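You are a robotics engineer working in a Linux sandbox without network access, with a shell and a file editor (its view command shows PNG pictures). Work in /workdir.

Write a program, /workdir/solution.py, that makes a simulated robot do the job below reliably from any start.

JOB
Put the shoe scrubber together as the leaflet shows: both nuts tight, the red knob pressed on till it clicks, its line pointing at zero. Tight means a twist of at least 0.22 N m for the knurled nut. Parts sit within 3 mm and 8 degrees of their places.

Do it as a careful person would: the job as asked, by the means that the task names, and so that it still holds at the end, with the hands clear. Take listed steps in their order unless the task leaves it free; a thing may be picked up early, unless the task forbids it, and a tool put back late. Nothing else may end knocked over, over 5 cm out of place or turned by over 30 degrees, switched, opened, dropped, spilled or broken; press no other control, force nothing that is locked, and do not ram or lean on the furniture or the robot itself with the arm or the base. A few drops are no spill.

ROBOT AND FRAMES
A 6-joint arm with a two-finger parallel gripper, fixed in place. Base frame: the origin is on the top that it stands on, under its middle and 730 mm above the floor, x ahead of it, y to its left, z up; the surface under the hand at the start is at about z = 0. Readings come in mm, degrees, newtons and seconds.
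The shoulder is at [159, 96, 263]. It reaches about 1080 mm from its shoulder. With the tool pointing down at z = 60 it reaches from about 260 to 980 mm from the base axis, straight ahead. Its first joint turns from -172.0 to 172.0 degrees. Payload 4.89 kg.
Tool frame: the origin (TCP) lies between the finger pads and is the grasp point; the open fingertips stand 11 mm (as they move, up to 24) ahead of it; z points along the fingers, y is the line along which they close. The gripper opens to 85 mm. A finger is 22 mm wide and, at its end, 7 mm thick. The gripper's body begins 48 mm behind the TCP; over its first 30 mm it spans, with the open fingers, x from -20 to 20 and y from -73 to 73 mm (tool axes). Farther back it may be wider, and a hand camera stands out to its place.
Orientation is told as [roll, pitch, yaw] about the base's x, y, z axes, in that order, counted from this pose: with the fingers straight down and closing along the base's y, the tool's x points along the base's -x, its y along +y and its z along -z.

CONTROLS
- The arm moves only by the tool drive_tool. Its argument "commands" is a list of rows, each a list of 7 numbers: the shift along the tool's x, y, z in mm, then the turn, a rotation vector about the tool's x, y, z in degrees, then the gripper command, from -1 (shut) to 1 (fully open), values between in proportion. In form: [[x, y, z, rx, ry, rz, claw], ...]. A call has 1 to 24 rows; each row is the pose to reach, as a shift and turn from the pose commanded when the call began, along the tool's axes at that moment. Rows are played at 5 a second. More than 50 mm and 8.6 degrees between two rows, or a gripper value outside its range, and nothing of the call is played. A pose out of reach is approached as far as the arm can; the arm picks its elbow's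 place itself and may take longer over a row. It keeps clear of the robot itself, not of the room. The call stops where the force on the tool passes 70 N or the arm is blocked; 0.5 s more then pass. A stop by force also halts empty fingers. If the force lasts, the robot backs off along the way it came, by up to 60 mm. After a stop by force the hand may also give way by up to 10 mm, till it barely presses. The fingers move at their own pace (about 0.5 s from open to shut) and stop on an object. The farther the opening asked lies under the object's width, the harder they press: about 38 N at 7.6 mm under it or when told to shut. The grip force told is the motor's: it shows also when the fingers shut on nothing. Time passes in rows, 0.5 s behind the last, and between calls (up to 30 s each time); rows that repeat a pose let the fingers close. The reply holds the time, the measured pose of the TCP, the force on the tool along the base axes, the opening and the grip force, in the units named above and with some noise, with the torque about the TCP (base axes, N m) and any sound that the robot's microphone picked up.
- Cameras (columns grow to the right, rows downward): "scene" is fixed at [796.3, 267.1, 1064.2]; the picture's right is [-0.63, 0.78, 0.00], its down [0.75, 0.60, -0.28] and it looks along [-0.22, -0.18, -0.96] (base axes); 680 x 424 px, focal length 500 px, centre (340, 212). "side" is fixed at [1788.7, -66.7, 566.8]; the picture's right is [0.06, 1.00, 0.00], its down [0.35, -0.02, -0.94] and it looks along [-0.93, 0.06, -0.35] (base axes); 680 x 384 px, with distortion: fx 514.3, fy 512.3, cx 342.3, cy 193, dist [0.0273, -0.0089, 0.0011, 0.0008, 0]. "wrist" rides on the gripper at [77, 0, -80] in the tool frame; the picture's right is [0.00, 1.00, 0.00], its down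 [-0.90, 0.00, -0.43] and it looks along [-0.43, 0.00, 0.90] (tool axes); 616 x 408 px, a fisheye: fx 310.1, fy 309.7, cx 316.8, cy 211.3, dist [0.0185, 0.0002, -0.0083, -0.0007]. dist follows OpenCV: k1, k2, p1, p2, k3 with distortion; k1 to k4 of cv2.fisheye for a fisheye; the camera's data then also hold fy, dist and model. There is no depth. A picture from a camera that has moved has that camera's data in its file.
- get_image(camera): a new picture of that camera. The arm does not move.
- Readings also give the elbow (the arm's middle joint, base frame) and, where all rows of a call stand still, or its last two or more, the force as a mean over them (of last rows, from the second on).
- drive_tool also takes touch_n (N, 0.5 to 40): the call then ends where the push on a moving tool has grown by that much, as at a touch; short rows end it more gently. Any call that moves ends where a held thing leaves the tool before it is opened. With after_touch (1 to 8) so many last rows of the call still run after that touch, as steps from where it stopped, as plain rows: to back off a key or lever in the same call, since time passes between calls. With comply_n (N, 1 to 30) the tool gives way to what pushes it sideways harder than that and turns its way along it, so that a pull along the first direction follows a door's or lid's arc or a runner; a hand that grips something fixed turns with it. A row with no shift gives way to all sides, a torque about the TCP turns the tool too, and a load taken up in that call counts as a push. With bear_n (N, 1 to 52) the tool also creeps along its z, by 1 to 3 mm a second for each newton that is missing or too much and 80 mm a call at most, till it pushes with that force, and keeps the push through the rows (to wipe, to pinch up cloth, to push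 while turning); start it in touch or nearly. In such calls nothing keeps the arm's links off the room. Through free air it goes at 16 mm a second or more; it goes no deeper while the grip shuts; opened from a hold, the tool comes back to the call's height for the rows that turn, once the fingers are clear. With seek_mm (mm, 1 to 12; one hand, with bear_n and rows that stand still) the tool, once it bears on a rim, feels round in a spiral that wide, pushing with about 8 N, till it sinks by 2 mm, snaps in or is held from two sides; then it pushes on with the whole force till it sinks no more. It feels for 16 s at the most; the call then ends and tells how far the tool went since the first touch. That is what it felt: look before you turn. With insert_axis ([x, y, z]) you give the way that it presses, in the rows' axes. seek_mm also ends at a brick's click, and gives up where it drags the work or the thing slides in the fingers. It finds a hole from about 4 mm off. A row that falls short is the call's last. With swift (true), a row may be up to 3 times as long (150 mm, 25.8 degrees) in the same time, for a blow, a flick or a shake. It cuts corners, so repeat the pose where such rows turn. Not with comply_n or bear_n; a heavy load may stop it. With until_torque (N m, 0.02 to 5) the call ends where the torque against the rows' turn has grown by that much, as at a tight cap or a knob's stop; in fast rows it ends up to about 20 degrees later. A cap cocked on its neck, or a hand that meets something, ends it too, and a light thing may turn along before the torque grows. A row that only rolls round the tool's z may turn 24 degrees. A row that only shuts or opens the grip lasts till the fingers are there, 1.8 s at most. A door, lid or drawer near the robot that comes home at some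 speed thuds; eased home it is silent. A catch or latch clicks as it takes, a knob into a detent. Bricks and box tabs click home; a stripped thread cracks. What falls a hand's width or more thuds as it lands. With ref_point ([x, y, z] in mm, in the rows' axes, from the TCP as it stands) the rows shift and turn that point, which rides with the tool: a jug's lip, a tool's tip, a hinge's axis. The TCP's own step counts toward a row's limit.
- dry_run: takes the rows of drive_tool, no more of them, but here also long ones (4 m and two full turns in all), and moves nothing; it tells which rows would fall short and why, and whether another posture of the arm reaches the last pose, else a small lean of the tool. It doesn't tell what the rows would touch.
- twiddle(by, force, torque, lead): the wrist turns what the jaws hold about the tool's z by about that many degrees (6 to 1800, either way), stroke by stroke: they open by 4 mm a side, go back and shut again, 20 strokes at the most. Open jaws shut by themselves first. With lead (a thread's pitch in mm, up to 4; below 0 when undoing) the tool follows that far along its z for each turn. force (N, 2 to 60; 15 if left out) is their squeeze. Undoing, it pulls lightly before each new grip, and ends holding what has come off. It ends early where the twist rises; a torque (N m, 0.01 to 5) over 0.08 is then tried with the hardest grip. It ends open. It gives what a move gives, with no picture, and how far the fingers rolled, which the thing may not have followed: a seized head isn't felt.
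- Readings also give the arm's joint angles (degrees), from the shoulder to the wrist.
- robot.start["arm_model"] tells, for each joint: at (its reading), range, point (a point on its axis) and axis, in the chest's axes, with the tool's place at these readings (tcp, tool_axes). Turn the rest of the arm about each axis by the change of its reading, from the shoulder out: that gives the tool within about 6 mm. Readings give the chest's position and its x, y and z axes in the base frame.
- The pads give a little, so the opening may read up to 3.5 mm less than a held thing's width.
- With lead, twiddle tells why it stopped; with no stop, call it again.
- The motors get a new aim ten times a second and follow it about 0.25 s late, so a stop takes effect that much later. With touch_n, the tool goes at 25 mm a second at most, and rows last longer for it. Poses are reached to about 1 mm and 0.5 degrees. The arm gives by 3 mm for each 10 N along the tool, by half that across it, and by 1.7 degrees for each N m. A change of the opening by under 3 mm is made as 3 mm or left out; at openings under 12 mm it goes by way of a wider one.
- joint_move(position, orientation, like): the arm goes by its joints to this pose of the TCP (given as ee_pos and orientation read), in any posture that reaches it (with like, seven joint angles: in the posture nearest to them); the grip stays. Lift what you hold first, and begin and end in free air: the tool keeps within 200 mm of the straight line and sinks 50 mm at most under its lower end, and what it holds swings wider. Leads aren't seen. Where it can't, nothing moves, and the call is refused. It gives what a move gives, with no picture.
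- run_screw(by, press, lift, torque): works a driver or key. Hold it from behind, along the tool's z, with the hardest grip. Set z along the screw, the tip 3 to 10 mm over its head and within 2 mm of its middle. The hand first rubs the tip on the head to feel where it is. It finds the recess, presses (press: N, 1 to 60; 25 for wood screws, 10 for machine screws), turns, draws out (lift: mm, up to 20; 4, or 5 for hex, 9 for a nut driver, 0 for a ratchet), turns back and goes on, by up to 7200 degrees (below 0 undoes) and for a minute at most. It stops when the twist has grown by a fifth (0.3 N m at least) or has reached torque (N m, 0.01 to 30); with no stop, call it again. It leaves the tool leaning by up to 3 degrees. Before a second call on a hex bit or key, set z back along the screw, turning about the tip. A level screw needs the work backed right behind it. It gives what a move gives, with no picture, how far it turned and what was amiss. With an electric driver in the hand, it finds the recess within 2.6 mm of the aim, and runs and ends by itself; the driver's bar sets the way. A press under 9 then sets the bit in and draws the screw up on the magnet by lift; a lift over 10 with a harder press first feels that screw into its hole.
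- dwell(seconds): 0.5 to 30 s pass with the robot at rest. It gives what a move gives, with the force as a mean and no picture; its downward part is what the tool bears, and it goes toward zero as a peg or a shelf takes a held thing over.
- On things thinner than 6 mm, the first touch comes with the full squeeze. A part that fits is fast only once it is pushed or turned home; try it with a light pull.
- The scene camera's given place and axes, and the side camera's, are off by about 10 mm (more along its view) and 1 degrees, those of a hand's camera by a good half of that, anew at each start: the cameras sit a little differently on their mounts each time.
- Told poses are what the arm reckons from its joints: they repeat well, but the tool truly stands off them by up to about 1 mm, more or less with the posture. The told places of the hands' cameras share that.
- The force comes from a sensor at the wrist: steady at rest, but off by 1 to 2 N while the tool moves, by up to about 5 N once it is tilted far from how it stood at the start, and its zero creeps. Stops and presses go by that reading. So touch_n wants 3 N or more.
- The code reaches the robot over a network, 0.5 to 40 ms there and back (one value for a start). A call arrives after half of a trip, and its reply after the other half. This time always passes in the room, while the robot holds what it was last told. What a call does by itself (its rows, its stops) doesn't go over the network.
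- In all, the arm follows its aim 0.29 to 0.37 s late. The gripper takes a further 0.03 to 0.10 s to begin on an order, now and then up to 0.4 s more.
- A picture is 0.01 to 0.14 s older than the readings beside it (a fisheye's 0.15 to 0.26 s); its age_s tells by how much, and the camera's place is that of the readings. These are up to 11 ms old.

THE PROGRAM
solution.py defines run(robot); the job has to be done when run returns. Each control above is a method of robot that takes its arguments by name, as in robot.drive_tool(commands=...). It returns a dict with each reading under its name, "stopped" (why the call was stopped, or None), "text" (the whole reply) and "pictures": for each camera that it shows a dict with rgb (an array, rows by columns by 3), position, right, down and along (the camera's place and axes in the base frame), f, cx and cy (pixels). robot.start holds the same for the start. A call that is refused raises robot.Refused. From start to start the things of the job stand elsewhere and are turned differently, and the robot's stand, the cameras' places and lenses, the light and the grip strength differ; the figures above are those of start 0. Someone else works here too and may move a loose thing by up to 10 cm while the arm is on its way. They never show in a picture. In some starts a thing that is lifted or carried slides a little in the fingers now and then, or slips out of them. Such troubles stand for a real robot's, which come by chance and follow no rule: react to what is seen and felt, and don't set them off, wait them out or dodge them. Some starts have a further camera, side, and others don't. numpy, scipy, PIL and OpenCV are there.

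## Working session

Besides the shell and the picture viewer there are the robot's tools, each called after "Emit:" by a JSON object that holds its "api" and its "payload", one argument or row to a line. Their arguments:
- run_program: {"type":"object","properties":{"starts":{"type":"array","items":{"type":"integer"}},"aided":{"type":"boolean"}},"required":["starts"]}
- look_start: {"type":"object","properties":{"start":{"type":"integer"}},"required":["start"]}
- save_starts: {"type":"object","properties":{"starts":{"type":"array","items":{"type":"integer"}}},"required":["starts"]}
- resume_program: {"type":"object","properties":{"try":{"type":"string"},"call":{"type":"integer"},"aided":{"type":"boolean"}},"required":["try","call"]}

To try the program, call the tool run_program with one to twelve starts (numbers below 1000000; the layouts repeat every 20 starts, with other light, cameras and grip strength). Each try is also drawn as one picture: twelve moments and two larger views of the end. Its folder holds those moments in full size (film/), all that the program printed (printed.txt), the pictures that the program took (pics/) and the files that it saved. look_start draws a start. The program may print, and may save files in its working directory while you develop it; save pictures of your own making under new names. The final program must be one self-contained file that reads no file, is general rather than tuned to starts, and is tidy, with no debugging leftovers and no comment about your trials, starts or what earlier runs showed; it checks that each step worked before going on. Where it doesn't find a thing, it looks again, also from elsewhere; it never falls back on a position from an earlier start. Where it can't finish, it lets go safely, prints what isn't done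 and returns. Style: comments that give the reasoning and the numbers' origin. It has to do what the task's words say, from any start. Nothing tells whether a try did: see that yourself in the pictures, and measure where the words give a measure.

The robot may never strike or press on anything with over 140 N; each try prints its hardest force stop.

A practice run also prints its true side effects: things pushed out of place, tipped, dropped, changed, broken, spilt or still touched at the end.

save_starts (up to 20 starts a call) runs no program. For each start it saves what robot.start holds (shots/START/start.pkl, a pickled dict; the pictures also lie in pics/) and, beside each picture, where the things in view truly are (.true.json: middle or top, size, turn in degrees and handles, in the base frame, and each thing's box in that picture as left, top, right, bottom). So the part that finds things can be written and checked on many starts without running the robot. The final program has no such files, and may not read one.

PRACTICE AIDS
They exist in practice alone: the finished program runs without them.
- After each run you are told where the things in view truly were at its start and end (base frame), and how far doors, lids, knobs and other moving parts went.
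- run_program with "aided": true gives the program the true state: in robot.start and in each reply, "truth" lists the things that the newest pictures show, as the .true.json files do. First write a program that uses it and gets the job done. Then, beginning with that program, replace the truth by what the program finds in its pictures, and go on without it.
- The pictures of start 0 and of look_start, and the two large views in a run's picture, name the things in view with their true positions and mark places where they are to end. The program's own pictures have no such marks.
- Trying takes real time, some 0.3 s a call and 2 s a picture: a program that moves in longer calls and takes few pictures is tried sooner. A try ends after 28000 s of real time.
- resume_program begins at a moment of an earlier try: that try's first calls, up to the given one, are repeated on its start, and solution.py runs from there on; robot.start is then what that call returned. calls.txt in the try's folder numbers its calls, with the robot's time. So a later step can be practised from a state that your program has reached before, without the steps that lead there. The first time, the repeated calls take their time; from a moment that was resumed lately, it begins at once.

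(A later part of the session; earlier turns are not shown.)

```bash
cd /workdir; cat src/g_bench.py
```

```text
# ------------------------------------------------------------------ what stands where

LEAFLET_TOP = 265.0  # the tallest thing on the table
SURVEY_Z = LEAFLET_TOP + 65  # the shut fingertips pass 40 mm over it
TRAY_RIM = 12.0
GUARD_SAG = 40.0  # how much lower the guard hangs if it slides to the fingertips and swings by 8 degrees


class Unfinished(Exception):
    """The job cannot go on."""


class Kind:
    """A sort of part. It is gripped at a width, to a depth under its top, and fits again after each period."""

    def __init__(self, name, edges, score, radius, height, width, depth, period=None):
        self.name, self.edges, self.score = name, edges, score
        self.radius, self.height, self.width, self.depth, self.period = radius, height, width, depth, period
        self.square_hole = period == 90


# A hub is gripped to 2 mm above the flange under it.
COLLAR = Kind('seal collar', collar_edges, collar_score, 25, 14, 30, 9.5, 90)
BLUE = Kind('blue brush disc', disc_edges, coloured_disc_score('blue'), 41, 26, 30, 10.5, 90)
YELLOW = Kind('yellow brush disc', disc_edges, coloured_disc_score('yellow'), 41, 26, 30, 10.5, 90)
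WHITE = Kind('white brush disc', disc_edges, white_disc_score, 41, 26, 30, 10.5, 90)
NUT = Kind('knurled nut', nut_edges, nut_score, 17, 22, 34, 11)
KNOB = Kind('speed knob', knob_edges, knob_score, 16, 20, 32, 11, 360)
CUP = Kind('soap cup', cup_edges, cup_score, 21, 46, 42, 18)
GUARD = Kind('splash guard', guard_edges, None, 2, GUARD_HEIGHT, 4, 25, 180)
# Where two kinds seem to stand in one place, the one with the more telling colours is right.
ROUND_KINDS = (BLUE, YELLOW, CUP, KNOB, NUT, WHITE, COLLAR)


class Part:
    def __init__(self, kind, frame, score=1.0, views=()):
        self.kind, self.frame, self.score, self.views = kind, frame, score, list(views)

    @property
    def at(self):
        return self.frame[:3, 3]

    def block(self):
        return Block(self.frame, self.at[2], self.kind.radius, (GUARD_HALF if self.kind is GUARD else 0, 0))

    def hides(self, points, eye):
        kind, to_own = self.kind, inverse(self.frame)
        points, eye = apply(to_own, points), apply(to_own, eye)
        if kind is GUARD:
            return crosses_box(eye, points, [-GUARD_HALF - 2, -3.5, -kind.height], [GUARD_HALF + 2, 3.5, 2])
        wide_to = -kind.height / 2 if kind.square_hole else 0
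        return hidden_by_drum(points, eye, (0, 0), kind.radius + 3, -kind.height, wide_to)


def fit_part(kind, views, frame, leeway, reaches=(5, 4, 3, 2)):
    """The best fit of a part whose turn is not yet known. leeway is that of its shifts and tilts."""
    if kind.square_hole:
        for _ in range(2):
            turned = frame @ upright(0, 0, 0, square_turn(views, frame))
            fit = fit_edges(views, kind.edges, turned, [*leeway, 0.1], reaches)
            frame = fit.frame
        return fit
    turns, play = range(0, 360, 15) if kind is KNOB else [0], 6 if kind.period else 0.01
    fits = [fit_edges(views, kind.edges, frame @ upright(0, 0, 0, turn), [*leeway, play], reaches) for turn in turns]
    return max(fits, key=lambda fit: fit.share)


def fit_near(kind, views, point):
    """Fit a part near a point from the colour search, which is good to 2 mm as a rule, and else to 6."""
    for shift in ([0, 0, 0], [4, 0, 0], [-4, 0, 0], [0, 4, 0], [0, -4, 0]):
        fit = fit_part(kind, views, pose(point + shift), [3, 3, 3, 0.01, 0.01], (3, 2, 2))
        if fit.share > 0.45:
            break
    return fit


class Load:
    """A part in the fingers. Later pictures are held against the one taken when it was gripped."""

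    def __init__(self, part, view):
        self.kind = kind = part.kind
        # The fingers centre the part, and straighten it if it lay aslant.
        leeway = [2, 2, 0.05, *[0.05 + tilt_of(part.frame) / 2] * 2]
        shifts = (0, -3, 3, -6, 6) if kind is GUARD else (0,)
        fits = {x: fit_part(kind, [view], part.frame @ upright(x, 0, 0), leeway, (6, 4, 3, 2)) for x in shifts}
        fit = fits[max(shifts, key=lambda x: fits[x].share - 0.02 * abs(x))]
        log('gripped', difference(part.frame, fit.frame), round(fit.share, 2), TRUTH(kind, fit))  # DEV
        if fit.share < 0.35:
            raise Trouble(f'the {kind.name} is not in the fingers as it should be')
        self.edges = edges_as_seen(view, kind.edges, fit.frame)
        self.edges_frame = self.held = inverse(view.tool) @ fit.frame
        self.hole_turns = [0.0]

    def follow(self, view):
        """Update `held`, the part's frame in the tool's: it may have slid down or swung between the pads."""
        kind = self.kind
        if kind is GUARD:
            # It is seen edge on, which shows neither a slide nor a swing.
            starts, leeway = [view.tool @ self.edges_frame], [2, 2, 0.05, 0.05, 0.05, 3]
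        else:
            pads = pose([0, 0, tip_reach(kind.width) - kind.depth / 2])
            swings = [nudged(pads, [0, 0, 0, 0, angle, 0]) @ inverse(pads) for angle in (0, -10, 10)]
            starts = [raised(view.tool @ swing @ self.edges_frame, -drop)
                      for drop in (0, 3, 6, 9, -3, -6) for swing in swings]
            leeway = [3, 3, 3, 5, 5, 3 if kind is KNOB else 0.1]
        fits = [fit_edges([view], lambda eye: self.edges, start, leeway, (6, 4, 3, 2)) for start in starts]
        fit = max(fits, key=lambda fit: fit.share + 0.15 * (fit is fits[0]))
        log('held', difference(starts[0], fit.frame), round(fit.share, 2), round(fits[0].share, 2), TRUTH(kind, fit))  # DEV
        if fit.share < 0.4:
            if kind is GUARD:
                return
            raise Trouble(f'the {kind.name} sits badly in the fingers')
        self.edges_frame = self.held = inverse(view.tool) @ fit.frame
        if kind.square_hole:
            # The light on the hole's chamfer changes as the hand turns, so its turn is taken from three pictures.
            self.hole_turns.append(square_turn([view], fit.frame))
            self.held = self.held @ upright(0, 0, 0, np.median(self.hole_turns[-3:]))
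        elif kind is KNOB:
            # Its rim looks the same at any turn, and nothing but its line shows how it will click on.
            self.held = self.held @ upright(0, 0, 0, line_turn(view, fit.frame))

    def underside(self):
        """Points along the part's lower edge, in the tool's axes."""
        if self.kind is GUARD:
            z = -GUARD_HEIGHT - GUARD_SAG
            return apply(self.held, np.linspace([-GUARD_HALF, 0, z], [GUARD_HALF, 0, z], 15))
        return apply(self.held, circle(self.kind.radius, -self.kind.height, ANY, 16)[:, :3])

    def box(self):
        points = np.vstack([self.underside(), self.held[:3, 3]])
        return points.min(0) - 3, points.max(0) + 3


def at_radius(point, low, high):
    """The point on the table, moved toward or away from the arm's column till it lies between two radii."""
    radius = apart(point, AXIS)
    return AXIS + (np.array([*point[:2], 0]) - AXIS) * np.clip(radius, low, high) / radius


class Bench:
    """What is known of the table, the looking that keeps it up to date, and the ways across it."""

    def __init__(self, arm):
        self.arm = arm
        self.base = None
        self.stacks = [DECK_Z, DECK_Z]
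        self.seated = {}  # the guard, knob and cup by their kinds, with frames on the base
        self.loose = []
        self.load = None
        self.table = np.zeros((0, 2), np.float32)

    # ---- moving about

    def blocks(self, without=None, spindle=None, deck=True):
        """All that the hand has to keep clear of, but for the part, spindle or deck that it works on."""
        blocks = [part.block() for part in self.loose if part is not without]
        blocks.append(Block(self.base, CHANNEL_TOP if deck else 0, 0, BASE_HALF))
        for index, (at, top) in enumerate(zip(SPINDLES, self.stacks)):
            if index != spindle:
                frame = self.base @ upright(*at, 0)
                blocks += [Block(frame, top, WHITE.radius), Block(frame, NUT_TOP, NUT.radius if top > 140 else 9)]
        return blocks + [Part(kind, self.base @ frame).block() for kind, frame in self.seated.items()]

    def beside_base(self, point):
        """Level distance from the base; zero over it."""
        return Block(self.base, np.inf, 0, BASE_HALF).distance(point)

    def body(self):
        """Points all over the hand and what it carries, in the tool's axes. Empty fingers may be about to open."""
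        other = self.load.underside() if self.load else hand_points(42.5 * (self.arm.claw + 1))
        return np.vstack([hand_points(self.arm.opening), other])

    def hang(self, tool):
        """How far the hand or its load reaches below the TCP."""
        return -(self.body() @ tool[2, :3]).min()

    def climb(self, tool, height):
        """Waypoints from a pose up to a height.

        Over the base the way is as straight up as the reach allows, for the leaflet may stand close by.
        Elsewhere it slants outward, which keeps the elbow forward, as soon as it is clear of what lies around.
        """
        top = at_height(tool, max(height, tool[2, 3]))
        if self.beside_base(tool[:3, 3]) < 20:
            return [within_reach(at_height(tool, z)) for z in [*np.arange(tool[2, 3] + 36, top[2, 3], 36), top[2, 3]]]
        top, points, blocks = within_reach(top, ELBOW_ROOM), self.body(), self.blocks()
        for z in [*np.arange(tool[2, 3], top[2, 3], 20), top[2, 3]]:
            corner = within_reach(at_height(tool, z))
            if all(clearance(way, points, blocks) > 15 for way in [corner, *route([corner, top], 20)]):
                break
        return [corner, top]

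    def way_to(self, target, height=None):
        """Waypoints up, across and down; high enough to pass over the nuts unless a height is given."""
        height = height or max(TRAVEL_Z, NUT_TOP + 20 + self.hang(target))
        return [*self.climb(self.arm.tool, height), *self.climb(target, height)[::-1], target]

    def steer(self, *waypoints):
        """Within 15 mm of anything the hand goes slowly and stops at a touch; at full speed a knock may pass 140 N."""
        arm, points, blocks = self.arm, self.body(), self.blocks()
        way = [arm.tool, *route([arm.tool, *waypoints], 40)]
        near = [clearance(tool, points, blocks) < 15 for tool in way]
        for slow, legs in groupby(range(1, len(way)), key=lambda leg: near[leg - 1] or near[leg]):
            poses = [way[leg] for leg in legs]
            if not slow:
                arm.travel(*poses)
            elif not arm.move(*poses, step=5, hold=2, touch_n=15):
                raise Trouble('the hand met something on its way')

    def go(self, target, height=None):
        self.steer(*self.way_to(target, height))

    def go_up(self):
        self.steer(*self.climb(self.arm.tool, TRAVEL_Z))

    def look_from(self, tool, height=None):
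        self.go(tool, height)
        return self.arm.look()

    def look_down_on(self, spot, aside=0.0):
        """A picture from above a spot. Over a near one the hand leans inward, which keeps the elbow forward."""
        # At 290 mm the camera, which sits behind the fingers, is still clear of the arm's column.
        spot = at_radius(spot, 290, 1000)
        first = facing_yaw(spot)
        turn_back = np.clip(first, MAST_AT + 20, -MAST_AT - 20) - first
        spot = AXIS + apart(spot, AXIS) * heading(bearing_of(spot) + turn_back)
        at = spot + aside * heading(facing_yaw(spot) + 90)
        for lean in (0, -8, -16, -24):
            tool = hand_pose(at, facing_yaw(spot), lean)
            tool = at_height(tool, SURVEY_Z + max(self.hang(tool) - 40, 0))
            if Posture(tool).elbow_back < ELBOW_ROOM:
                break
        view = self.look_from(within_reach(tool, ELBOW_ROOM), tool[2, 3])
        view.screens += [self.load.box()] if self.load else []
        return view

    # ---- the base

    def base_model(self, cover=None):
        """The base's edges, less those hidden by the seated parts and by one that covers it for now."""
        covers = [Part(kind, frame) for kind, frame in self.seated.items()]
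        covers += [Part(cover.kind, inverse(self.base) @ cover.frame)] if cover else []
        # Over its channel the guard hides most of them, so the nuts' red caps stand in.
        caps = [circle(NUT_CAP, NUT_TOP, REDDER, 20, at) for at in SPINDLES if cover and cover.kind is GUARD]

        def edges(eye):
            found = np.vstack([base_edges(eye, self.stacks), *caps])
            for part in covers:
                found = found[~part.hides(found[:, :3], eye)]
            return found
        return edges

    def fit_base(self, views, play=0.01):
        """The best fit near its last place, or near one from the colour search, which is good to 6 mm and 3 degrees."""
        guesses = [self.base] + [search_base(view, self.base[:3, 3], 350)[1] for view in views[:2]]
        starts = [nudged(guess, [x, y, 0, 0, 0, turn]) for guess in guesses for x, y, turn in
                  ((0, 0, 0), (5, 0, 0), (-5, 0, 0), (0, 5, 0), (0, -5, 0), (0, 0, 3), (0, 0, -3))]
        leeway = [8, 8, 1 + 8 * play, play, play, 4]
        return max((fit_edges(views, self.base_model(), start, leeway, (7, 5, 4, 3, 2)) for start in starts),
                   key=lambda fit: fit.share)

    def find_base(self):
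        """Find the base roughly, in the scene camera's pictures or by sweeping the hand camera over the table."""
        sweep = [AXIS + 520 * heading(bearing) for bearing in (0, 50, -50, 100, -100)]
        # Glare can wash out the teal, so each round looks from a little aside of the last.
        for spot, aside in zip([None, None, None, *sweep], cycle((0, 90, -90))):
            views = [self.arm.look_at_scene(), self.arm.look() if spot is None else self.look_down_on(spot)]
            _, self.base = max((search_base(view, view.at_height(view.eye + view.frame[:3, 2], 0), reach)
                                for view, reach in zip(views, (700, 450))), key=lambda found: found[0])
            # The camera's seat is not known yet, so the base may seem raised and tilted.
            fit = self.fit_base([self.look_down_on(self.base[:3, 3], aside)], play=1.0)
            log('find_base', fit.at, fit.yaw, fit.share, fit.count)  # DEV
            if fit.share > 0.5 and fit.count > 60:
                self.base = upright(*fit.at[:2], 0, fit.yaw)
                return
        raise Unfinished('the scrubber base was not found')

    def calibrate_camera(self):
        """Picture the base from all round, with turns, shifts and leans, and work out the camera's seat."""
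        middle = at_radius(self.base[:3, 3], 380, 720)
        yaw = facing_yaw(middle)
        # The elbow may swing as far as the work on the base will need anyway.
        room = max(ELBOW_ROOM, Posture(hand_pose(self.base[:3, 3] + TRAVEL_Z * UP, yaw)).elbow_back)
        stations = ((0, 0, 0, 0, 300), (-75, 0, 0, -50, 260), (-145, 15, 0, 0, 245), (-20, -18, 0, 0, 245),
                    (70, 18, 0, 50, 245), (145, 0, 0, 0, 260), (60, -10, 40, 0, 230))
        views = []
        for twist in (0, 12):
            for turn, lean, ahead, aside, z in stations:
                at = middle + ahead * heading(yaw) + aside * heading(yaw + 90) + z * UP
                self.arm.travel(within_reach(hand_pose(at, yaw + turn + twist, lean), room))
                views.append(self.arm.look())
            self.arm.mount, agreeing = calibrate(views)
            for view in views:
                view.remount(self.arm.mount)
            fit = self.fit_base(views)
            log('mount', self.arm.mount, agreeing, 'base', fit.at, fit.yaw, fit.share)  # DEV
            if agreeing > 200 and fit.share > 0.6:
                self.base = fit.frame
                return
        raise Trouble('the hand camera could not be calibrated')

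    def follow_base(self, view, cover=None):
        """Bring the base's place up to date from a close picture; it stands loose and may have shifted."""
        fit = fit_edges([view], self.base_model(cover), self.base, [1.5, 1.5, 0.3, 0.03, 0.03, 0.4])
        log('follow_base', difference(self.base, fit.frame)[[0, 1, 2, 5]], round(fit.share, 2), fit.count)  # DEV
        # A picture that shows only a few of its edges is no good for measuring, and proves less.
        if fit.share >= 0.5 and fit.count >= 25:
            self.base = upright(*fit.at, fit.yaw)
        elif fit.count >= 60 or (fit.count >= 6 and fit.share < 0.3):
            raise Trouble('the base is not where it was')

    def refind_base(self):
        for aside in (45, 80, 110):
            fit = self.fit_base([self.look_down_on(self.base[:3, 3], side * aside) for side in (-1, 1)])
            log('refind_base', fit.at, fit.yaw, fit.share, fit.count)  # DEV
            if fit.share > 0.5 and fit.count > 60:
                self.base = upright(*fit.at, fit.yaw)
                return
            self.find_base()
        raise Unfinished('the scrubber base was lost from sight')

    # ---- the loose parts

    def may_lie_at(self, point, floor=0.0):
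        """A loose part lies beside the base or, if it fell there, on the deck between the seats."""
        if floor:
            seats = apply(self.base, [[*at, 0] for at in (*SPINDLES, RING, KNOB_PIN)])
            return self.beside_base(point) < 1 and min(apart(point, seat) for seat in seats) > 20
        return 150 < apart(point, AXIS) < 1060 and self.beside_base(point) > 8

    def survey(self, spot, floor):
        """The parts around a spot. Two pictures must agree, which rules out the leaflet's and the floor's shapes."""
        views = [self.look_down_on(spot, aside) for aside in (-45, 45)]
        charts = [Chart(view, [*spot[:2], floor], 260) for view in views]
        self.note_table(charts[0])
        seen = []
        for kind in ROUND_KINDS:
            # Parts stand on the table or, 4 mm higher, on a tray.
            for score, point in charts[0].peaks(np.minimum(*map(kind.score, charts)), kind.height + 2, 0.3):
                free = all(apart(point, part.at) > kind.radius + part.kind.radius - 10 for part in seen)
                if free and self.may_lie_at(point, floor):
                    fit = fit_near(kind, views, point)
                    log('  seen', kind.name, round(score, 2), point[:2], 'fit', fit.at, round(fit.share, 2), TRUTH(kind, fit))  # DEV
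                    if fit.share > 0.4 and -4 < fit.at[2] - kind.height - floor < 12:
                        seen.append(Part(kind, fit.frame, score * fit.share, views))
        guards = []
        for score, frame in [] if GUARD in self.seated else search_guard(charts, GUARD_HEIGHT + 4):
            fit = fit_edges(views, guard_edges, frame, [5, 5, 3, 0.01, 0.01, 3], (5, 4, 3, 2))
            log('  seen guard', round(score, 2), 'fit', fit.at, round(fit.share, 2), TRUTH(GUARD, fit))  # DEV
            # Any straight edge gives half of the guard's; only the guard gives both sides and its ends.
            if fit.share > 0.63 and self.may_lie_at(fit.at, floor):
                guards.append(Part(GUARD, fit.frame, score * fit.share, views))
        seen += sorted(guards, key=lambda part: part.score)[-1:]
        self.loose = seen + [part for part in self.loose if (apart(part.at, spot) > 140 or floor)
                             and all(apart(part.at, other.at) > 30 for other in seen)]
        return seen

    def note_table(self, chart):
        """Add the wood in a chart to the table's outline. Specks and streaks on the floor do not count."""
        wood, seen = chart.layer('wood', -chart.centre[2])
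        wood = (cv2.blur(wood * seen, (7, 7)) > 0.4).astype(np.uint8)
        wood = cv2.morphologyEx(wood, cv2.MORPH_OPEN, np.ones((int(70 / chart.cell),) * 2))
        corners = apply(self.base, [[x * BASE_HALF[0], y * BASE_HALF[1], 0] for x in (-1, 1) for y in (-1, 1)])
        points = np.vstack([self.table, chart.points(*np.nonzero(wood), 0)[:, :2], corners[:, :2]])
        self.table = cv2.convexHull(points.astype(np.float32))[:, 0]

    def inside_table(self, point):
        return cv2.pointPolygonTest(self.table, (float(point[0]), float(point[1])), True)

    def over_table(self, spot):
        """The spot, drawn toward the base till the hand over it stays within the table, clear of any wall."""
        for share in np.linspace(0, 1, 40):
            nearer = spot + (self.base[:3, 3] - spot) * share
            if self.inside_table(nearer) > 120:
                break
        return nearer

    def spots_for(self, kind):
        """(spot, floor) to look for a part: where it was seen, where the scene camera suggests, then all round."""
        middle = self.base[:3, 3]
        yield from [(part.at, 0) for part in sorted(self.loose, key=lambda part: -part.score) if part.kind is kind]
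        chart = Chart(self.arm.look_at_scene(), [*middle[:2], 0], 750)
        self.note_table(chart)

        def hints(sort):
            return [(score, point) for score, point in chart.peaks(sort.score(chart), 0, 0.4)
                    if self.inside_table(point) > -100 and self.may_lie_at(point)]

        # Parts lie together, so a hint beside a brightly coloured part is the likelier one.
        coloured = [point for sort in (YELLOW, CUP, KNOB, NUT, BLUE) for _, point in hints(sort)]
        ranked = sorted(hints(kind) if kind.score else [],
                        key=lambda hint: -hint[0] - 0.15 * sum(apart(hint[1], point) < 170 for point in coloured))
        rings = [[middle + radius * heading(bearing) for bearing in range(0, 360, step)]
                 for radius, step in ((260, 45), (500, 30))]
        yield from [(self.over_table(spot), 0) for spot in [point for _, point in ranked[:3]] + coloured + rings[0]]
        yield middle, DECK_Z
        yield from [(self.over_table(spot), 0) for spot in rings[1]]

    def find(self, kind, false_finds):
        """A part of this kind. One that scores poorly, or has twice proved false, only if there is no other."""
        visited, doubtful = [], []
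        for spot, floor in self.spots_for(kind):
            if floor or all(apart(spot, other) > 90 for other in visited):
                visited.append(spot)
                try:
                    found = [part for part in self.survey(spot, floor) if part.kind is kind]
                except Trouble:
                    continue
                for part in sorted(found, key=lambda part: apart(part.at, spot) / 1000 - part.score):
                    if part.score > 0.35 and sum(apart(part.at, place) < 10 for place in false_finds) < 2:
                        return part
                    doubtful.append(part)
        if not doubtful:
            raise Unfinished(f'no {kind.name} was found')
        return max(doubtful, key=lambda part: part.score)
```

```bash
cd /workdir; sed -n 1,330p src/h_job.py
```

```text
# ------------------------------------------------------------------ the job

ATTEMPTS = 8
TOUCH = 12.0  # enough for a chamfer to draw a part in by a millimetre or two, far less than moves it in the fingers
# A nut has to take 0.22 N m. The pads slip on it at about 0.45 N m, and the twist is read to about 0.03.
NUT_AIM, NUT_TIGHT = 0.42, 0.3
STROKE = 44  # of the wrist on a nut; there is room for that even close to the arm's column
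KNOB_PUSH = 55.0  # push fits take up to 45 N


class Seat:
    """A part's place on the base. All heights are those of the part's top, but for the entry that it passes.

    Under `caught` the part is past whatever could catch it; at `release` it is let go.
    """

    def __init__(self, kind, at, entry, home, caught, release=None, spindle=None):
        self.kind, self.at, self.home, self.caught, self.spindle = kind, at, home, caught, spindle
        self.hover = entry + kind.height + 10
        self.release = release or home
        # What the attempts on this seat have come to so far.
        self.false_finds, self.bad_yaws, self.carries = [], [], 0
        self.visited = False

    def places(self, z):
        """The ways that the part may stand there, in the base's frame."""
        return [upright(*self.at, z, yaw) for yaw in range(0, 360, self.kind.period or 15)]


def leaflet():
    """The seats, in the leaflet's order."""
    seats, top = [], DECK_Z
    for kind in (COLLAR, BLUE, YELLOW, WHITE):
        top += kind.height
        # At 104 mm the palm would meet the spindle's tip, so a part is let go at 112 and slides home by itself.
        seats += [Seat(kind, at, SPINDLE_TOP, top, SHOULDER_Z + kind.height - 7, max(top, 112), index)
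                  for index, at in enumerate(SPINDLES)]
    # A nut rests on its thread's start.
    start = NUT_TOP + NUT_TURNS * THREAD_PITCH
    seats += [Seat(NUT, at, SPINDLE_TOP, NUT_TOP, start + 2.5, start, index) for index, at in enumerate(SPINDLES)]
    return seats + [Seat(GUARD, CHANNEL, CHANNEL_TOP, DECK_Z + GUARD.height, DECK_Z + GUARD.height + 5),
                    Seat(KNOB, KNOB_PIN, KNOB_PIN_TOP, KNOB_TOP, KNOB_TOP + 4),
                    Seat(CUP, RING, RING_TOP, PANEL_Z + CUP.height, PANEL_Z + CUP.height + 4)]


def grip_pose(part, yaw, lean):
    kind = part.kind
    depth, shift = kind.depth, np.zeros(3)
    if kind.square_hole:
        # A leaning finger's corner must stay above the flange under the hub.
        depth -= max(11 * np.sin(np.radians(abs(lean))) - 0.5, 0)
    elif kind is GUARD:
        # 20 mm off its middle, the camera sees the guard's end.
        shift = -20 * heading(yaw - yaw_of(part.frame))
    else:
        depth = np.clip(part.at[2] - TRAY_RIM - 1.5, 6, depth)
    return part.frame @ backed(hand_pose(shift - depth * UP, yaw - yaw_of(part.frame), lean), tip_reach(kind.width))


def awkwardness(tool, points, blocks):
    """Cost of a working pose: for coming within 20 mm of things, for nearing a joint's end, for a twisted wrist."""
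    arm = Posture(tool)
    if arm.spare < 0 or not reachable(raised(tool, 35)):
        return np.inf
    return 3 * max(20 - clearance(tool, points, blocks), 0) + 5 * max(9 - arm.spare, 0) + abs(arm.last) / 20


class Job:
    def __init__(self, robot):
        self.arm = Arm(robot)
        self.bench = Bench(self.arm)
        self.to_do, self.faults = leaflet(), []
        self.troubles = (Trouble, robot.Refused)
        self.last_grip = None
        self.base_found_at = None

    # ---- taking a part

    def best_place(self, seat, held):
        """(cost, place in the base's frame) of the handiest way to seat a part held like this."""
        points, blocks = hand_points(seat.kind.width + 12), self.bench.blocks(spindle=seat.spindle, deck=False)
        return min(((awkwardness(self.bench.base @ place @ inverse(held), points, blocks), place)
                    for place in seat.places(seat.release)), key=lambda option: option[0])

    def choose_grip(self, part, seat):
        """Yaw and lean of the grip that is handiest both here and at the seat. Very near or far parts need a lean."""
        kind = part.kind
        points, blocks = hand_points(kind.width + 22), self.bench.blocks(without=part)
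        yaws = yaw_of(part.frame) + np.array([0, 180]) if kind is GUARD else np.arange(0, 360, 15)
        options = []
        for lean in (0, 6, -6, 12, -12, 18, -18, 24, -24, 29, -29):
            for yaw in yaws:
                grip = grip_pose(part, yaw, lean)
                cost = 3 * abs(lean) + 60 * sum(abs(wrap(yaw - bad, 180)) < 40 for bad in seat.bad_yaws)
                cost += awkwardness(grip, points, blocks) if reachable(backed(grip, 40)) else np.inf
                if cost < min([option[0] for option in options], default=1000) + 30:
                    options.append((cost + self.best_place(seat, inverse(grip) @ part.frame)[0], yaw, lean))
        # Beside the robot's stand, a grip with some room to spare comes first: the fingers reach farther as they shut.
        for room, (cost, yaw, lean) in product((10, 0), sorted(options)[:25]):
            grip = grip_pose(part, yaw, lean)
            way = [*self.bench.way_to(backed(grip, kind.depth + 22)), grip]
            if cost < np.inf and self.arm.can_follow(way + [backed(grip, -room)]):
                log('grip', kind.name, round(cost), yaw, lean, room)  # DEV
                return yaw, lean
        raise Trouble(f'the {kind.name} is out of reach')

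    @staticmethod
    def measure(part, views):
        """Fit the part to close pictures. It stands upright unless it plainly rests on something, like a tray's rim."""
        kind = part.kind
        fit = fit_part(kind, views, upright(*part.at, yaw_of(part.frame)), [3, 3, 3, 0.01, 0.01])
        tilted = fit_edges(views, kind.edges, fit.frame, [3, 3, 3, 8, 8, 0.5], (5, 4, 3, 2, 2))
        if tilt_of(tilted.frame) > 6 and tilted.share > fit.share + 0.06:
            fit = tilted
        # Someone may have moved it since the older pictures, so the newest has to agree by itself.
        newest = fit_edges(views[-1:], kind.edges, fit.frame, [0.3, 0.3, 0.3, 0.01, 0.01, 0.01], (2, 2))
        log('measure', fit.at, round(fit.yaw, 1), round(fit.share, 2), 'tilted', round(tilt_of(tilted.frame), 1), round(tilted.share, 2), 'newest', round(newest.share, 2), TRUTH(kind, fit))  # DEV
        if min(fit.share, newest.share + 0.05) < 0.45:
            raise Trouble(f'the {kind.name} is not where it was')
        part.frame = fit.frame

    def look_from_aside(self, grip):
        """A picture whose rays cross those from just above the grip at about 20 degrees."""
        bench = self.bench
        room = max(ELBOW_ROOM, Posture(backed(grip, 50)).elbow_back)
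        stations = [within_reach(nudged(grip, [x, y, -110, 0, 0, 0]), room) for x, y in ((0, 50), (0, -50), (-50, 0))]
        for tool in stations:
            if clearance(tool, bench.body(), bench.blocks()) > 15 and self.arm.can_follow(bench.way_to(tool)):
                return bench.look_from(tool)
        return bench.look_from(within_reach(backed(grip, 110), room))

    def take(self, seat, part=None):
        """Pick up a part for a seat; it is looked for unless it is given."""
        arm, bench, kind = self.arm, self.bench, seat.kind
        arm.aim_opening(85)
        part = part or bench.find(kind, seat.false_finds)
        seat.false_finds.append(part.at)  # till the close pictures bear it out
        views = [self.look_from_aside(grip_pose(part, *self.choose_grip(part, seat)))]
        self.measure(part, part.views + views)
        yaw, lean = self.choose_grip(part, seat)
        above = backed(grip_pose(part, yaw, lean), kind.depth + 22)
        arm.aim_opening(kind.width + 22)
        turning = np.abs(difference(arm.tool, above)[3:]).max() > 20
        views.append(bench.look_from(above, None if turning else arm.at[2]))
        self.measure(part, views)
        seat.false_finds.pop()
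        self.last_grip = grip_pose(part, yaw, lean)
        if not (arm.move(self.last_grip, step=5, touch_n=10) and arm.settle(self.last_grip)):
            seat.bad_yaws.append(yaw)
            raise Trouble(f'the fingers could not get down beside the {kind.name}')
        arm.grip(kind.width)
        bench.load, seat.carries = Load(part, arm.look()), 0
        bench.loose = [other for other in bench.loose if other is not part]
        arm.travel(self.over_last_grip(), step=12)
        bench.load.follow(arm.look())

    def over_last_grip(self):
        """Leaving along the fingers also draws a disc out from under the robot's stand."""
        upright_only = self.bench.load.kind is GUARD
        return within_reach(raised(self.last_grip, 50) if upright_only else backed(self.last_grip, 50))

    def let_go(self):
        self.arm.release(self.bench.load.kind.width + 14)
        self.bench.load = None

    def put_back(self):
        """Set the load down where it was taken."""
        arm, bench = self.arm, self.bench
        over = self.over_last_grip()
        bench.go(over)
        arm.move(self.last_grip, raised(self.last_grip, -2), step=4, touch_n=TOUCH)
        bench.loose.append(Part(bench.load.kind, arm.tool @ bench.load.held))
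        self.let_go()
        arm.travel(over, step=12)

    # ---- seating a part

    def load_frame(self):
        return self.arm.tool @ self.bench.load.held

    def tool_for(self, place, z):
        """The tool pose that has the load at a place on the base, its top at the height z."""
        return self.bench.base @ at_height(place, z) @ inverse(self.bench.load.held)

    def look_past_load(self):
        """One picture shows both the load and the base, so the camera's own errors largely cancel."""
        view = self.arm.look()
        self.bench.load.follow(view)
        self.bench.follow_base(view, Part(self.bench.load.kind, self.load_frame()))

    def carry(self, seat):
        """Bring the load over its seat, and return the way that it is to stand there."""
        arm, bench, kind = self.arm, self.bench, seat.kind
        seat.carries += 1
        cost, place = self.best_place(seat, bench.load.held)
        if cost == np.inf:
            raise Trouble(f'the seat of the {kind.name} is out of reach')
        passing = NUT_TOP + 20 + kind.height + (GUARD_SAG if kind is GUARD else 0)
        bench.go(within_reach(self.tool_for(place, passing)))
        self.look_past_load()
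        seat.visited = True
        if kind is GUARD and seat.carries > 1:
            self.regrip_guard(seat, place, passing)
        if not arm.move(self.tool_for(place, seat.hover), step=5, hold=3, touch_n=TOUCH):
            raise Trouble(f'the {kind.name} met something above its seat')
        self.look_past_load()
        arm.settle(self.tool_for(place, seat.hover))
        return place

    def regrip_guard(self, seat, place, passing):
        """Stand the guard on the deck beside its channel, which undoes a swing, and grip it at full depth again."""
        arm, bench = self.arm, self.bench
        # 16 mm from the channel's middle it stands clear of both the channel's wall and the brushes.
        beside = pose([0, -16, 0]) @ place
        arm.travel(within_reach(self.tool_for(beside, passing)))
        grip = self.tool_for(beside, seat.home)
        arm.move(raised(grip, 40), raised(grip, -5), step=4, touch_n=TOUCH + 4)
        log('stood guard', arm.at[2] - grip[2, 3], bool(arm.stopped))  # DEV
        self.let_go()
        arm.move(grip, step=4, hold=2)
        arm.grip(GUARD.width)
        bench.load = Load(Part(GUARD, bench.base @ at_height(beside, seat.home)), arm.look())
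        arm.travel(raised(arm.tool, GUARD_SAG), step=12)

    def feed(self, seat, place):
        """Lower the load into its seat. Where it catches, lift it a little and try just beside."""
        arm, kind = self.arm, seat.kind
        # The chamfers take up about 1 mm and 4 degrees, and often centre a part at its first touch.
        pattern = [(0, 0, 0)] + [(*1.3 * heading(bearing)[:2], 0) for bearing in (0, 180, 90, 270)]
        pattern += [(0, 0, 5), (0, 0, -5)] if kind.square_hole else []
        pattern += [(*2.2 * heading(bearing)[:2], 0) for bearing in (45, 225, 135, 315)]
        # The knob's lead-in is poor on the side of its line, so it is aimed a little to the other.
        aim = middle = place @ upright(0, -0.8 if kind is KNOB else 0, 0)
        lowest, tries = np.inf, []
        while True:
            arm.move(self.tool_for(aim, max(seat.caught - 6, seat.release - 2)), step=3, touch_n=TOUCH)
            rest = inverse(self.bench.base) @ self.load_frame()
            log('feed', difference(at_height(place, 0), at_height(aim, 0))[[0, 1, 5]], difference(at_height(place, 0), rest)[[0, 1, 2, 5]], bool(arm.stopped))  # DEV
            if rest[2, 3] < seat.caught:
                break
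            if rest[2, 3] < lowest - 0.6:
                # It is farther down the chamfer than before, so the tries start anew a little beyond where it slid to.
                middle = upright(*(1.5 * rest[:3, 3] - 0.5 * aim[:3, 3]), yaw_of(aim))
                lowest, tries = rest[2, 3], list(pattern)
            if not tries:
                raise Trouble(f'the {kind.name} would not go into its seat')
            x, y, turn = tries.pop(0)
            aim = middle @ upright(x, y, 0, turn)
            arm.move(self.tool_for(aim, rest[2, 3] + 3), hold=2)
        # Go on from where the seat has drawn the part to.
        aim = upright(*rest[:3, 3], yaw_of(rest))
        for _ in range(3):
            if self.load_frame()[2, 3] < seat.release + 1.5:
                break
            arm.move(self.tool_for(aim, seat.release - 2), step=4, touch_n=TOUCH)
            log('lower', self.load_frame()[2, 3], bool(arm.stopped))  # DEV

    def feed_guard(self, seat, place):
        """Dip one corner into the channel, run it up to the channel's end, and lower the other corner.

        Fed level, an end that caught would have 100 mm of leverage to swing the guard between the pads.
        """
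        arm, bench = self.arm, self.bench
        home = bench.base @ at_height(place, seat.home)

        def tool(end, x, y, z, tilt):
            """The leading corner is x beyond its place, y beside it and z above it."""
            corner = pose([end * GUARD_HALF, 0, -GUARD_HEIGHT])
            return home @ corner @ pose([end * x, y, z], rot('y', end * tilt)) @ inverse(bench.load.held @ corner)

        def corner_offset():
            corner = [end * GUARD_HALF, 0, -GUARD_HEIGHT]
            return (apply(inverse(home) @ self.load_frame(), corner) - corner) * [end, 1, 1]

        # The end nearer to the fingers leads, if the arm allows. Tilted by 5 degrees, the other is 17 mm higher.
        nearer = np.sign(inverse(bench.load.held)[0, 3])
        end = max((nearer, -nearer), key=lambda end: min(Posture(tool(end, 8, 0, 20, 5)).spare, 3))
        for y in (0, -2, 2, -4, 4):
            arm.move(tool(end, -12, y, 22, 5), step=6, hold=2)
            arm.move(tool(end, -12, y, 4, 5), step=3, touch_n=9)
            log('feed', y, corner_offset(), bool(arm.stopped))  # DEV
            if corner_offset()[2] < 9:
                break
        else:
            raise Trouble('the splash guard would not go into its channel')
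        arm.move(tool(end, 8, y, 4, 5), step=3, touch_n=5)
        x, y, _ = corner_offset()
        log('run up', corner_offset(), bool(arm.stopped))  # DEV
        arm.move(tool(end, x + 1, y, 3, 0), step=3, hold=2)
        arm.move(tool(end, x, y, -2, 0), step=2, touch_n=6)
        log('lower', corner_offset(), self.load_frame()[2, 3], bool(arm.stopped), arm.force)  # DEV
        if self.load_frame()[2, 3] > seat.caught:
            raise Trouble('the splash guard caught on its channel')
        # It stands on its narrow edge, so the fingers stay close till it has come to rest.
        arm.release(GUARD.width + 3)

    def bring(self, seat):
        """Put a part into its seat, and return the height of its top."""
        # A part that would not go in twice probably sits in the fingers other than it seems.
        if self.bench.load and seat.carries >= 2 and seat.kind is not GUARD:
            self.put_back()
        if not self.bench.load:
            self.take(seat)
        self.arm.heard = ''
        feed = self.feed_guard if seat.kind is GUARD else self.feed
        feed(seat, self.carry(seat))
        top = self.load_frame()[2, 3]
        self.let_go()
        return top

    # ---- checking and fastening a part

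    def look_at_seat(self, seat):
        """The part's fit if it is seen home in its seat, from one of up to three sides; else None."""
        arm, bench, kind = self.arm, self.bench, seat.kind

        def edges(eye):
            found = kind.edges(eye)
            if not kind.square_hole:
                return found
            spindle = hidden_by_drum(found[:, :3], eye, (0, 0), 9.5, 0, SPINDLE_TOP - seat.home)
            return found[~spindle & (np.hypot(found[:, 0], found[:, 1]) > 12)]

        def station(turn):
            low = hand_pose(apply(bench.base, [*seat.at, seat.home + 70]), yaw_of(bench.base) + turn)
            heights = [within_reach(raised(low, rise)) for rise in range(0, 120, 10)]
            return next((tool for tool in heights if clearance(tool, bench.body(), bench.blocks()) > 25), heights[-1])
```

```bash
cd /workdir; sed -n 331,610p src/h_job.py; cat dev/hook.py
```

```text
        # Wide open, the fingers leave the view free and stand well clear on both sides of a spindle.
        bench.go_up()
        arm.set_opening(85)
        # Seen from along the base, the other spindle is in the way and the guard's height does not show.
        stations = [station(turn) for turn in (90, 270, 45, 135, 225, 315)]
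        stations.sort(key=lambda tool: abs(Posture(tool).last - Posture(arm.tool).last))
        for tool in islice((tool for tool in stations if reachable(tool) and arm.can_follow(bench.way_to(tool))), 3):
            view = bench.look_from(tool)
            bench.follow_base(view, Part(kind, bench.base @ upright(*seat.at, seat.home)))
            home = bench.base @ upright(*seat.at, seat.home)
            turned = home @ upright(0, 0, 0, line_turn(view, home)) if kind is KNOB else home
            fit = fit_edges([view], edges, turned, [0.7, 0.7, 3, 0.1, 0.1, 5 if kind is KNOB else 0.1])
            log('seated', kind.name, difference(home, fit.frame)[[0, 1, 2, 5]], round(fit.share, 2), fit.count, TRUTH(kind, fit))  # DEV
            if fit.share > 0.5 and abs(fit.at[2] - home[2, 3]) < 2.5:
                return fit
        return None

    def touch_top(self, seat, force):
        """Lower the fingertips onto the part, and return the height of its top; 0 if none is there."""
        arm, bench, kind = self.arm, self.bench, seat.kind
        # The fingers straddle a spindle, stand on the cup's rim, and else are shut.
        opening = 20 if kind.square_hole else 34 if kind is CUP else 0
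        points, blocks = hand_points(opening), bench.blocks(spindle=seat.spindle, deck=False)
        # With its fingertips at 95 mm the palm is just clear of the spindle's tip.
        lowest = apply(bench.base, [*seat.at, max(seat.home - 8, 95 if kind.square_hole else 0)])
        options = [backed(hand_pose(lowest, yaw, lean), tip_reach(opening))
                   for yaw in range(0, 360, 15) for lean in ((0,) if opening else (0, -12, -24))]
        tips = min(options, key=lambda tool: awkwardness(tool, points, blocks) + 3 * (180 - tilt_of(tool)))
        bench.go(within_reach(at_height(tips, TRAVEL_Z)))
        arm.set_opening(opening)
        bench.steer(raised(tips, seat.hover - lowest[2]))
        rest = arm.force[2]
        # A top just above the lowest point presses too little to stop the hand.
        if arm.move(tips, step=3, hold=2, touch_n=force) and arm.force[2] - rest < 3:
            if arm.at[2] > tips[2, 3] + 4:
                raise Trouble(f'the hand cannot get down to the {kind.name}')
            return 0.0
        log('felt', apply(arm.tool, [0, 0, tip_reach(opening)])[2], seat.home)  # DEV
        return apply(arm.tool, [0, 0, tip_reach(opening)])[2]

    def feel_top(self, seat):
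        """The height of the part's top, after a push that sends it home if it only sticks."""
        top = self.touch_top(seat, TOUCH)
        self.bench.go_up()
        return top

    def screw_down(self, seat, top):
        """Spin the nut down from a height with a light grip, then tighten it against the wrist's torque reading."""
        arm = self.arm

        def grip_at(z, last):
            nut = Part(NUT, self.bench.base @ upright(*seat.at, z))
            return grip_pose(nut, facing_yaw(nut.at) - last, 0)

        def room_from(last):
            swept = np.linspace(*np.sort([Posture(arm.tool).last, last, last + STROKE])[[0, 2]], 24)
            return min(1, *[Posture(grip_at(seat.home, angle)).spare for angle in swept])

        # Near the column the last joint has room only toward its ends, with the camera turned outward.
        last = max((-45, -168, 168 - STROKE), key=room_from)
        turned = 0.0

        def centre():
            # The hand creeps off the nut's axis from stroke to stroke.
            grip = grip_at(max(top - THREAD_PITCH * turned / 360, seat.home), last)
            arm.travel(grip, step=5, hold=2)
            arm.settle(grip)

        arm.set_opening(NUT.width + 14)
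        # Spinning stops when the twist rises, or at once where the wrist has no room for its long strokes.
        for _ in range(NUT_TURNS + 2):
            centre()
            turned += arm.twiddle(360, 0.2, THREAD_PITCH)
            if arm.stopped:
                break
        arm.set_opening(NUT.width + 14)
        for _ in range(int((360 * (NUT_TURNS + 3) - turned) / STROKE)):
            centre()
            zero = arm.twist
            arm.grip(NUT.width)
            # The call counts the torque's growth only, and the grip itself may already twist the nut.
            rows = [nudged(arm.tool, [0, 0, 0, 0, 0, angle]) for angle in range(2, STROKE + 1, 2)]
            arm.play(rows, until_torque=max(NUT_AIM - (arm.twist - zero), 0.1))
            twist = NUT_AIM if 'torque' in str(arm.stopped) else arm.twist - zero
            turned += STROKE
            log('tighten', turned, twist, round(arm.twist - zero, 2), arm.stopped and arm.stopped[:50])  # DEV
            arm.release(NUT.width + 14)
            if twist > NUT_TIGHT:
                return
        raise Trouble('the nut would not come tight')

    def press_home(self, seat):
        """Press the knob on with the shut fingertips: it would slide between the pads before it clicks."""
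        arm = self.arm
        if not self.touch_top(seat, 5):
            raise Trouble('the knob is not on its pin')
        # The arm gives 3 mm for 10 N, so each 2 mm add about 7 N.
        pushed = 0
        while 'snap' not in arm.heard and arm.force[2] < KNOB_PUSH and pushed < 26:
            arm.play([raised(arm.tool, -2)] * 3)
            pushed += 2
            log('press', pushed, arm.at, arm.force, arm.heard)  # DEV
        arm.play([raised(arm.tool, pushed + 10)] * 2)
        if 'snap' not in arm.heard:
            raise Trouble('the knob did not click')

    def steady_guard(self, seat):
        """True once the guard is seen upright. If it leans, fingers that stop just short of it stand it up."""
        arm, bench = self.arm, self.bench
        for _ in range(3):
            if self.look_at_seat(seat):
                return True
            guard = Part(GUARD, bench.base @ upright(*seat.at, seat.home))
            grip = max((grip_pose(guard, yaw_of(guard.frame) + turn, 0) for turn in (0, 180)),
                       key=lambda tool: Posture(tool).spare)
            arm.aim_opening(30)
            bench.go(raised(grip, 45))
            if not arm.move(grip, step=5, touch_n=10):
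                raise Trouble('a finger met the splash guard')
            arm.settle(grip)
            arm.set_opening(GUARD.width + 2)
            arm.set_opening(30)
        return False

    def attempt(self, seat):
        arm, bench, kind = self.arm, self.bench, seat.kind
        # After a mishap at the seat the part may be there already, or stick above it.
        top = 0.0
        if seat.visited and not bench.load:
            top = seat.home if self.look_at_seat(seat) else self.feel_top(seat)
        if top > seat.release + 3:
            self.take(seat, Part(kind, bench.base @ upright(*seat.at, top)))
        if bench.load or top < seat.home - 3:
            top = self.bring(seat)
        if kind is NUT:
            self.screw_down(seat, top)
        elif kind is KNOB and 'snap' not in arm.heard:
            self.press_home(seat)
        seen = self.steady_guard(seat) if kind is GUARD else self.look_at_seat(seat)
        if not seen and abs(self.feel_top(seat) - seat.home) > 3:
            raise Trouble(f'the {kind.name} is not home in its seat')
        # Once it has clicked the knob no longer turns, and pulling at it would lift the loose base.
        if kind is KNOB and seen and abs(wrap(seen.yaw - yaw_of(bench.base))) > 8:
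            self.faults.append("the knob's line does not point at zero")

    # ---- the whole

    def make_room(self):
        """Draw the base a little outward if it stands too near for the hand to work upright over its spindles."""
        arm, bench = self.arm, self.bench

        def spindles():
            return sorted(apply(bench.base, [[*at, 0] for at in SPINDLES]), key=lambda point: apart(point, AXIS))

        for _ in range(3):
            near, far = spindles()
            outward = heading(bearing_of(near))
            # At 216 mm the gripper's sides clear the shoulder. A thing counts as in its place within 50 mm.
            length = min(216 - apart(near, AXIS), 46 - apart(bench.base[:3, 3], self.base_found_at))
            if length < 5:
                return
            # The fingers close along the pull, so that the spindle cannot slide out between them.
            grip = min((hand_pose(far + 130 * UP, yaw_of(bench.base) + turn) for turn in range(0, 360, 90)),
                       key=lambda tool: length * abs(tool[:3, 0] @ outward) + abs(Posture(tool).last) / 100)
            arm.aim_opening(45)
            bench.follow_base(bench.look_from(at_height(grip, 200)))
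            if not arm.move(grip, step=5, touch_n=10):
                raise Trouble('a finger met the spindle')
            arm.grip(2 * SPINDLE_HALF)
            # Held so high up, the base would dig its front edge in; with most of its weight borne it slides freely.
            there = pose(arm.at + length * outward, arm.tool[:3, :3])
            arm.move(raised(arm.tool, 5), raised(there, 5), there, step=3, hold=3, touch_n=40)
            arm.release(45)
            bench.base = pose(bench.base[:3, 3] + length * outward, bench.base[:3, :3])
            arm.travel(at_height(arm.tool, 200))
            arm.aim_opening(85)
            bench.refind_base()

    def rise(self):
        """Nothing is known of the table yet, so the hand first rises above all that may stand on it."""
        arm = self.arm
        # Beside the mast, the arm can rise only after it has swung away.
        free = swung(arm.tool, max(MAST_AT + 15 - Posture(arm.tool).first, 0))
        arm.move(free, within_reach(at_height(free, max(LEAFLET_TOP + 25, arm.at[2]))))

    def right_wrist(self):
        """The arm may start with its wrist turned over, and reaches little that way."""
        arm = self.arm
        for radius in (480, 400, 560):
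            if not arm.turned_over():
                return
            # A move by the joints may stray by 200 mm and sink by 50, so it is made high up and away from the walls.
            arm.move(swung(at_height(arm.tool, LEAFLET_TOP + 185), -bearing_of(arm.at)))
            try:
                arm.change_posture(AXIS + radius * heading(0) + arm.at[2] * UP)
            except self.troubles as trouble:
                print(f'The wrist is still turned over: {trouble}.')
        if arm.turned_over():
            raise Unfinished('the arm could not take its working posture')

    def prepare(self):
        self.bench.find_base()
        self.bench.calibrate_camera()
        if self.base_found_at is None:
            self.base_found_at = self.bench.base[:3, 3]
        self.make_room()

    def back_off(self):
        """Get the hand free after a mishap, keeping hold of a load only."""
        arm, bench = self.arm, self.bench
        if bench.load and arm.gripped is None:
            # It has slipped out, and is looked for under the hand first.
            bench.loose.append(Part(bench.load.kind, upright(*arm.at[:2], bench.load.kind.height)))
            bench.load = None
        if not bench.load and arm.claw == -1:
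            arm.release(arm.opening + 16)
        if bench.beside_base(arm.at) < 20:
            arm.travel(*bench.climb(arm.tool, max(TRAVEL_Z, NUT_TOP + 20 + bench.hang(arm.tool))), step=15)
        elif arm.at[2] < 150:
            arm.travel(within_reach(backed(arm.tool, 50)), step=15)

    def persist(self, step, *arguments):
        for attempt in range(ATTEMPTS):
            try:
                if attempt:
                    self.back_off()
                    # Whatever went wrong at the base may have come of its shifting, or have shifted it.
                    if step != self.prepare and self.bench.beside_base(self.arm.at) < 20:
                        self.bench.refind_base()
                return step(*arguments)
            except self.troubles as trouble:
                print(f'Attempt {attempt + 1}: {trouble}.')
                log('TROUBLE', trouble)  # DEV
        raise Unfinished(f'{ATTEMPTS} attempts failed')

    def assemble(self):
        guard = next(seat for seat in self.to_do if seat.kind is GUARD)
        self.rise()
        self.right_wrist()
        self.persist(self.prepare)
        while self.to_do:
            seat = self.to_do[0]
            self.persist(self.attempt, seat)
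            if seat.kind.square_hole:
                self.bench.stacks[seat.spindle] = seat.home
            elif seat.spindle is None:
                self.bench.seated[seat.kind] = upright(*seat.at, seat.home)
            self.to_do.pop(0)
        # Pressing the knob on may have jolted the guard.
        self.persist(self.steady_guard, guard)

    def stand_clear(self):
        """Set down whatever is still held, and leave the hand open high above the table."""
        if self.bench.base is None:
            return
        try:
            self.back_off()
            if self.bench.load:
                self.put_back()
            self.arm.aim_opening(85)
            self.bench.look_down_on(self.bench.base[:3, 3])
        except self.troubles as trouble:
            print(f'The hand could not be drawn clear: {trouble}.')


def run(robot):
    robot = Spy(robot)  # DEV
    job = Job(robot)
    try:
        job.assemble()
        print(', but '.join(['The shoe scrubber is put together', *job.faults]) + '.')
    except Unfinished as reason:
        left = ', '.join(seat.kind.name for seat in job.to_do) or 'the last look at the splash guard'
        print(f'Stopped, as {reason}. Not done: {left}.')
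    job.stand_clear()

# ---- development hooks
import pickle as _pk, time as _tm
_LOG=open('log.txt','w')
def log(*a):
    with np.printoptions(suppress=True,precision=2,linewidth=200,legacy='1.25'): print(*a,file=_LOG,flush=True)
_STD=('stopped','text','time','ee_pos','orientation','force','mean force','wrist_torque','width','finger_force','joint angles','elbow',"joints allow a turn about the tool's z of",'chest position','chest axes','truth','pictures','arm_model')
class Spy:
    def __init__(s,robot): s.r=robot; s.start=robot.start; s.Refused=robot.Refused; s.n=0; s.k=0; s.last=robot.start; s.truth=robot.start.get('truth'); globals()['_SPY']=s
    def __getattr__(s,name):
        def call(**kw):
            r=getattr(s.r,name)(**kw); s.k+=1
            if r.get('truth') and r.get('pictures'): s.truth=r['truth']
            if name=='get_image':
                l=s.last; fn=f"{kw['camera']}{s.n:03d}"; s.n+=1; log(f'  #{s.k} PIC',fn)
                _pk.dump(dict(pic=r['pictures'][kw['camera']],p=np.array(l['ee_pos']),R=rot('xyz',l['orientation'])@FINGERS_DOWN,w=l['width'],truth=r.get('truth')),open(fn+'.pkl','wb'))
            elif name=='dry_run': log(f'  #{s.k} dry',r['text'][:150])
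            else:
                s.last=r; o={k:v for k,v in kw.items() if k!='commands'}
                log(f'  #{s.k} {name[:5]}',len(kw.get('commands',[])),o or '','t',r['time'],r['ee_pos'],r['orientation'],'F',r.get('mean force',r['force']),'Tz',r['wrist_torque'][2],'w',r['width'],r['finger_force'],'j',r['joint angles'][0],r['joint angles'][1],r['joint angles'][6],('STOP '+r['stopped'][:90]) if r['stopped'] else '',{k:v for k,v in r.items() if k not in _STD and not k.startswith('stopped')} or '')
            return r
        return call
    def true(s,name): return [t for t in s.truth if t['name']==name]
def true_frame(t): return upright(*t['centre'][:2],0 if t['name']=='scrubber base' else t['foot_top_z'][1],t['yaw'])
def TRUTH(kind,fit):
    T=[t for t in (_SPY.truth or []) if t['name']==kind.name]
    if not T: return ''
    t=min(T,key=lambda t:apart(t['centre'],fit.at)); top=np.array(t['centre'])+[0,0,kind.height/2]
    return 'ERR %s yaw %.0f tilt %s'%(np.round(fit.at-top,1),wrap(fit.yaw-t['yaw'],kind.period) if kind.period else 0,t['tilt'])
```

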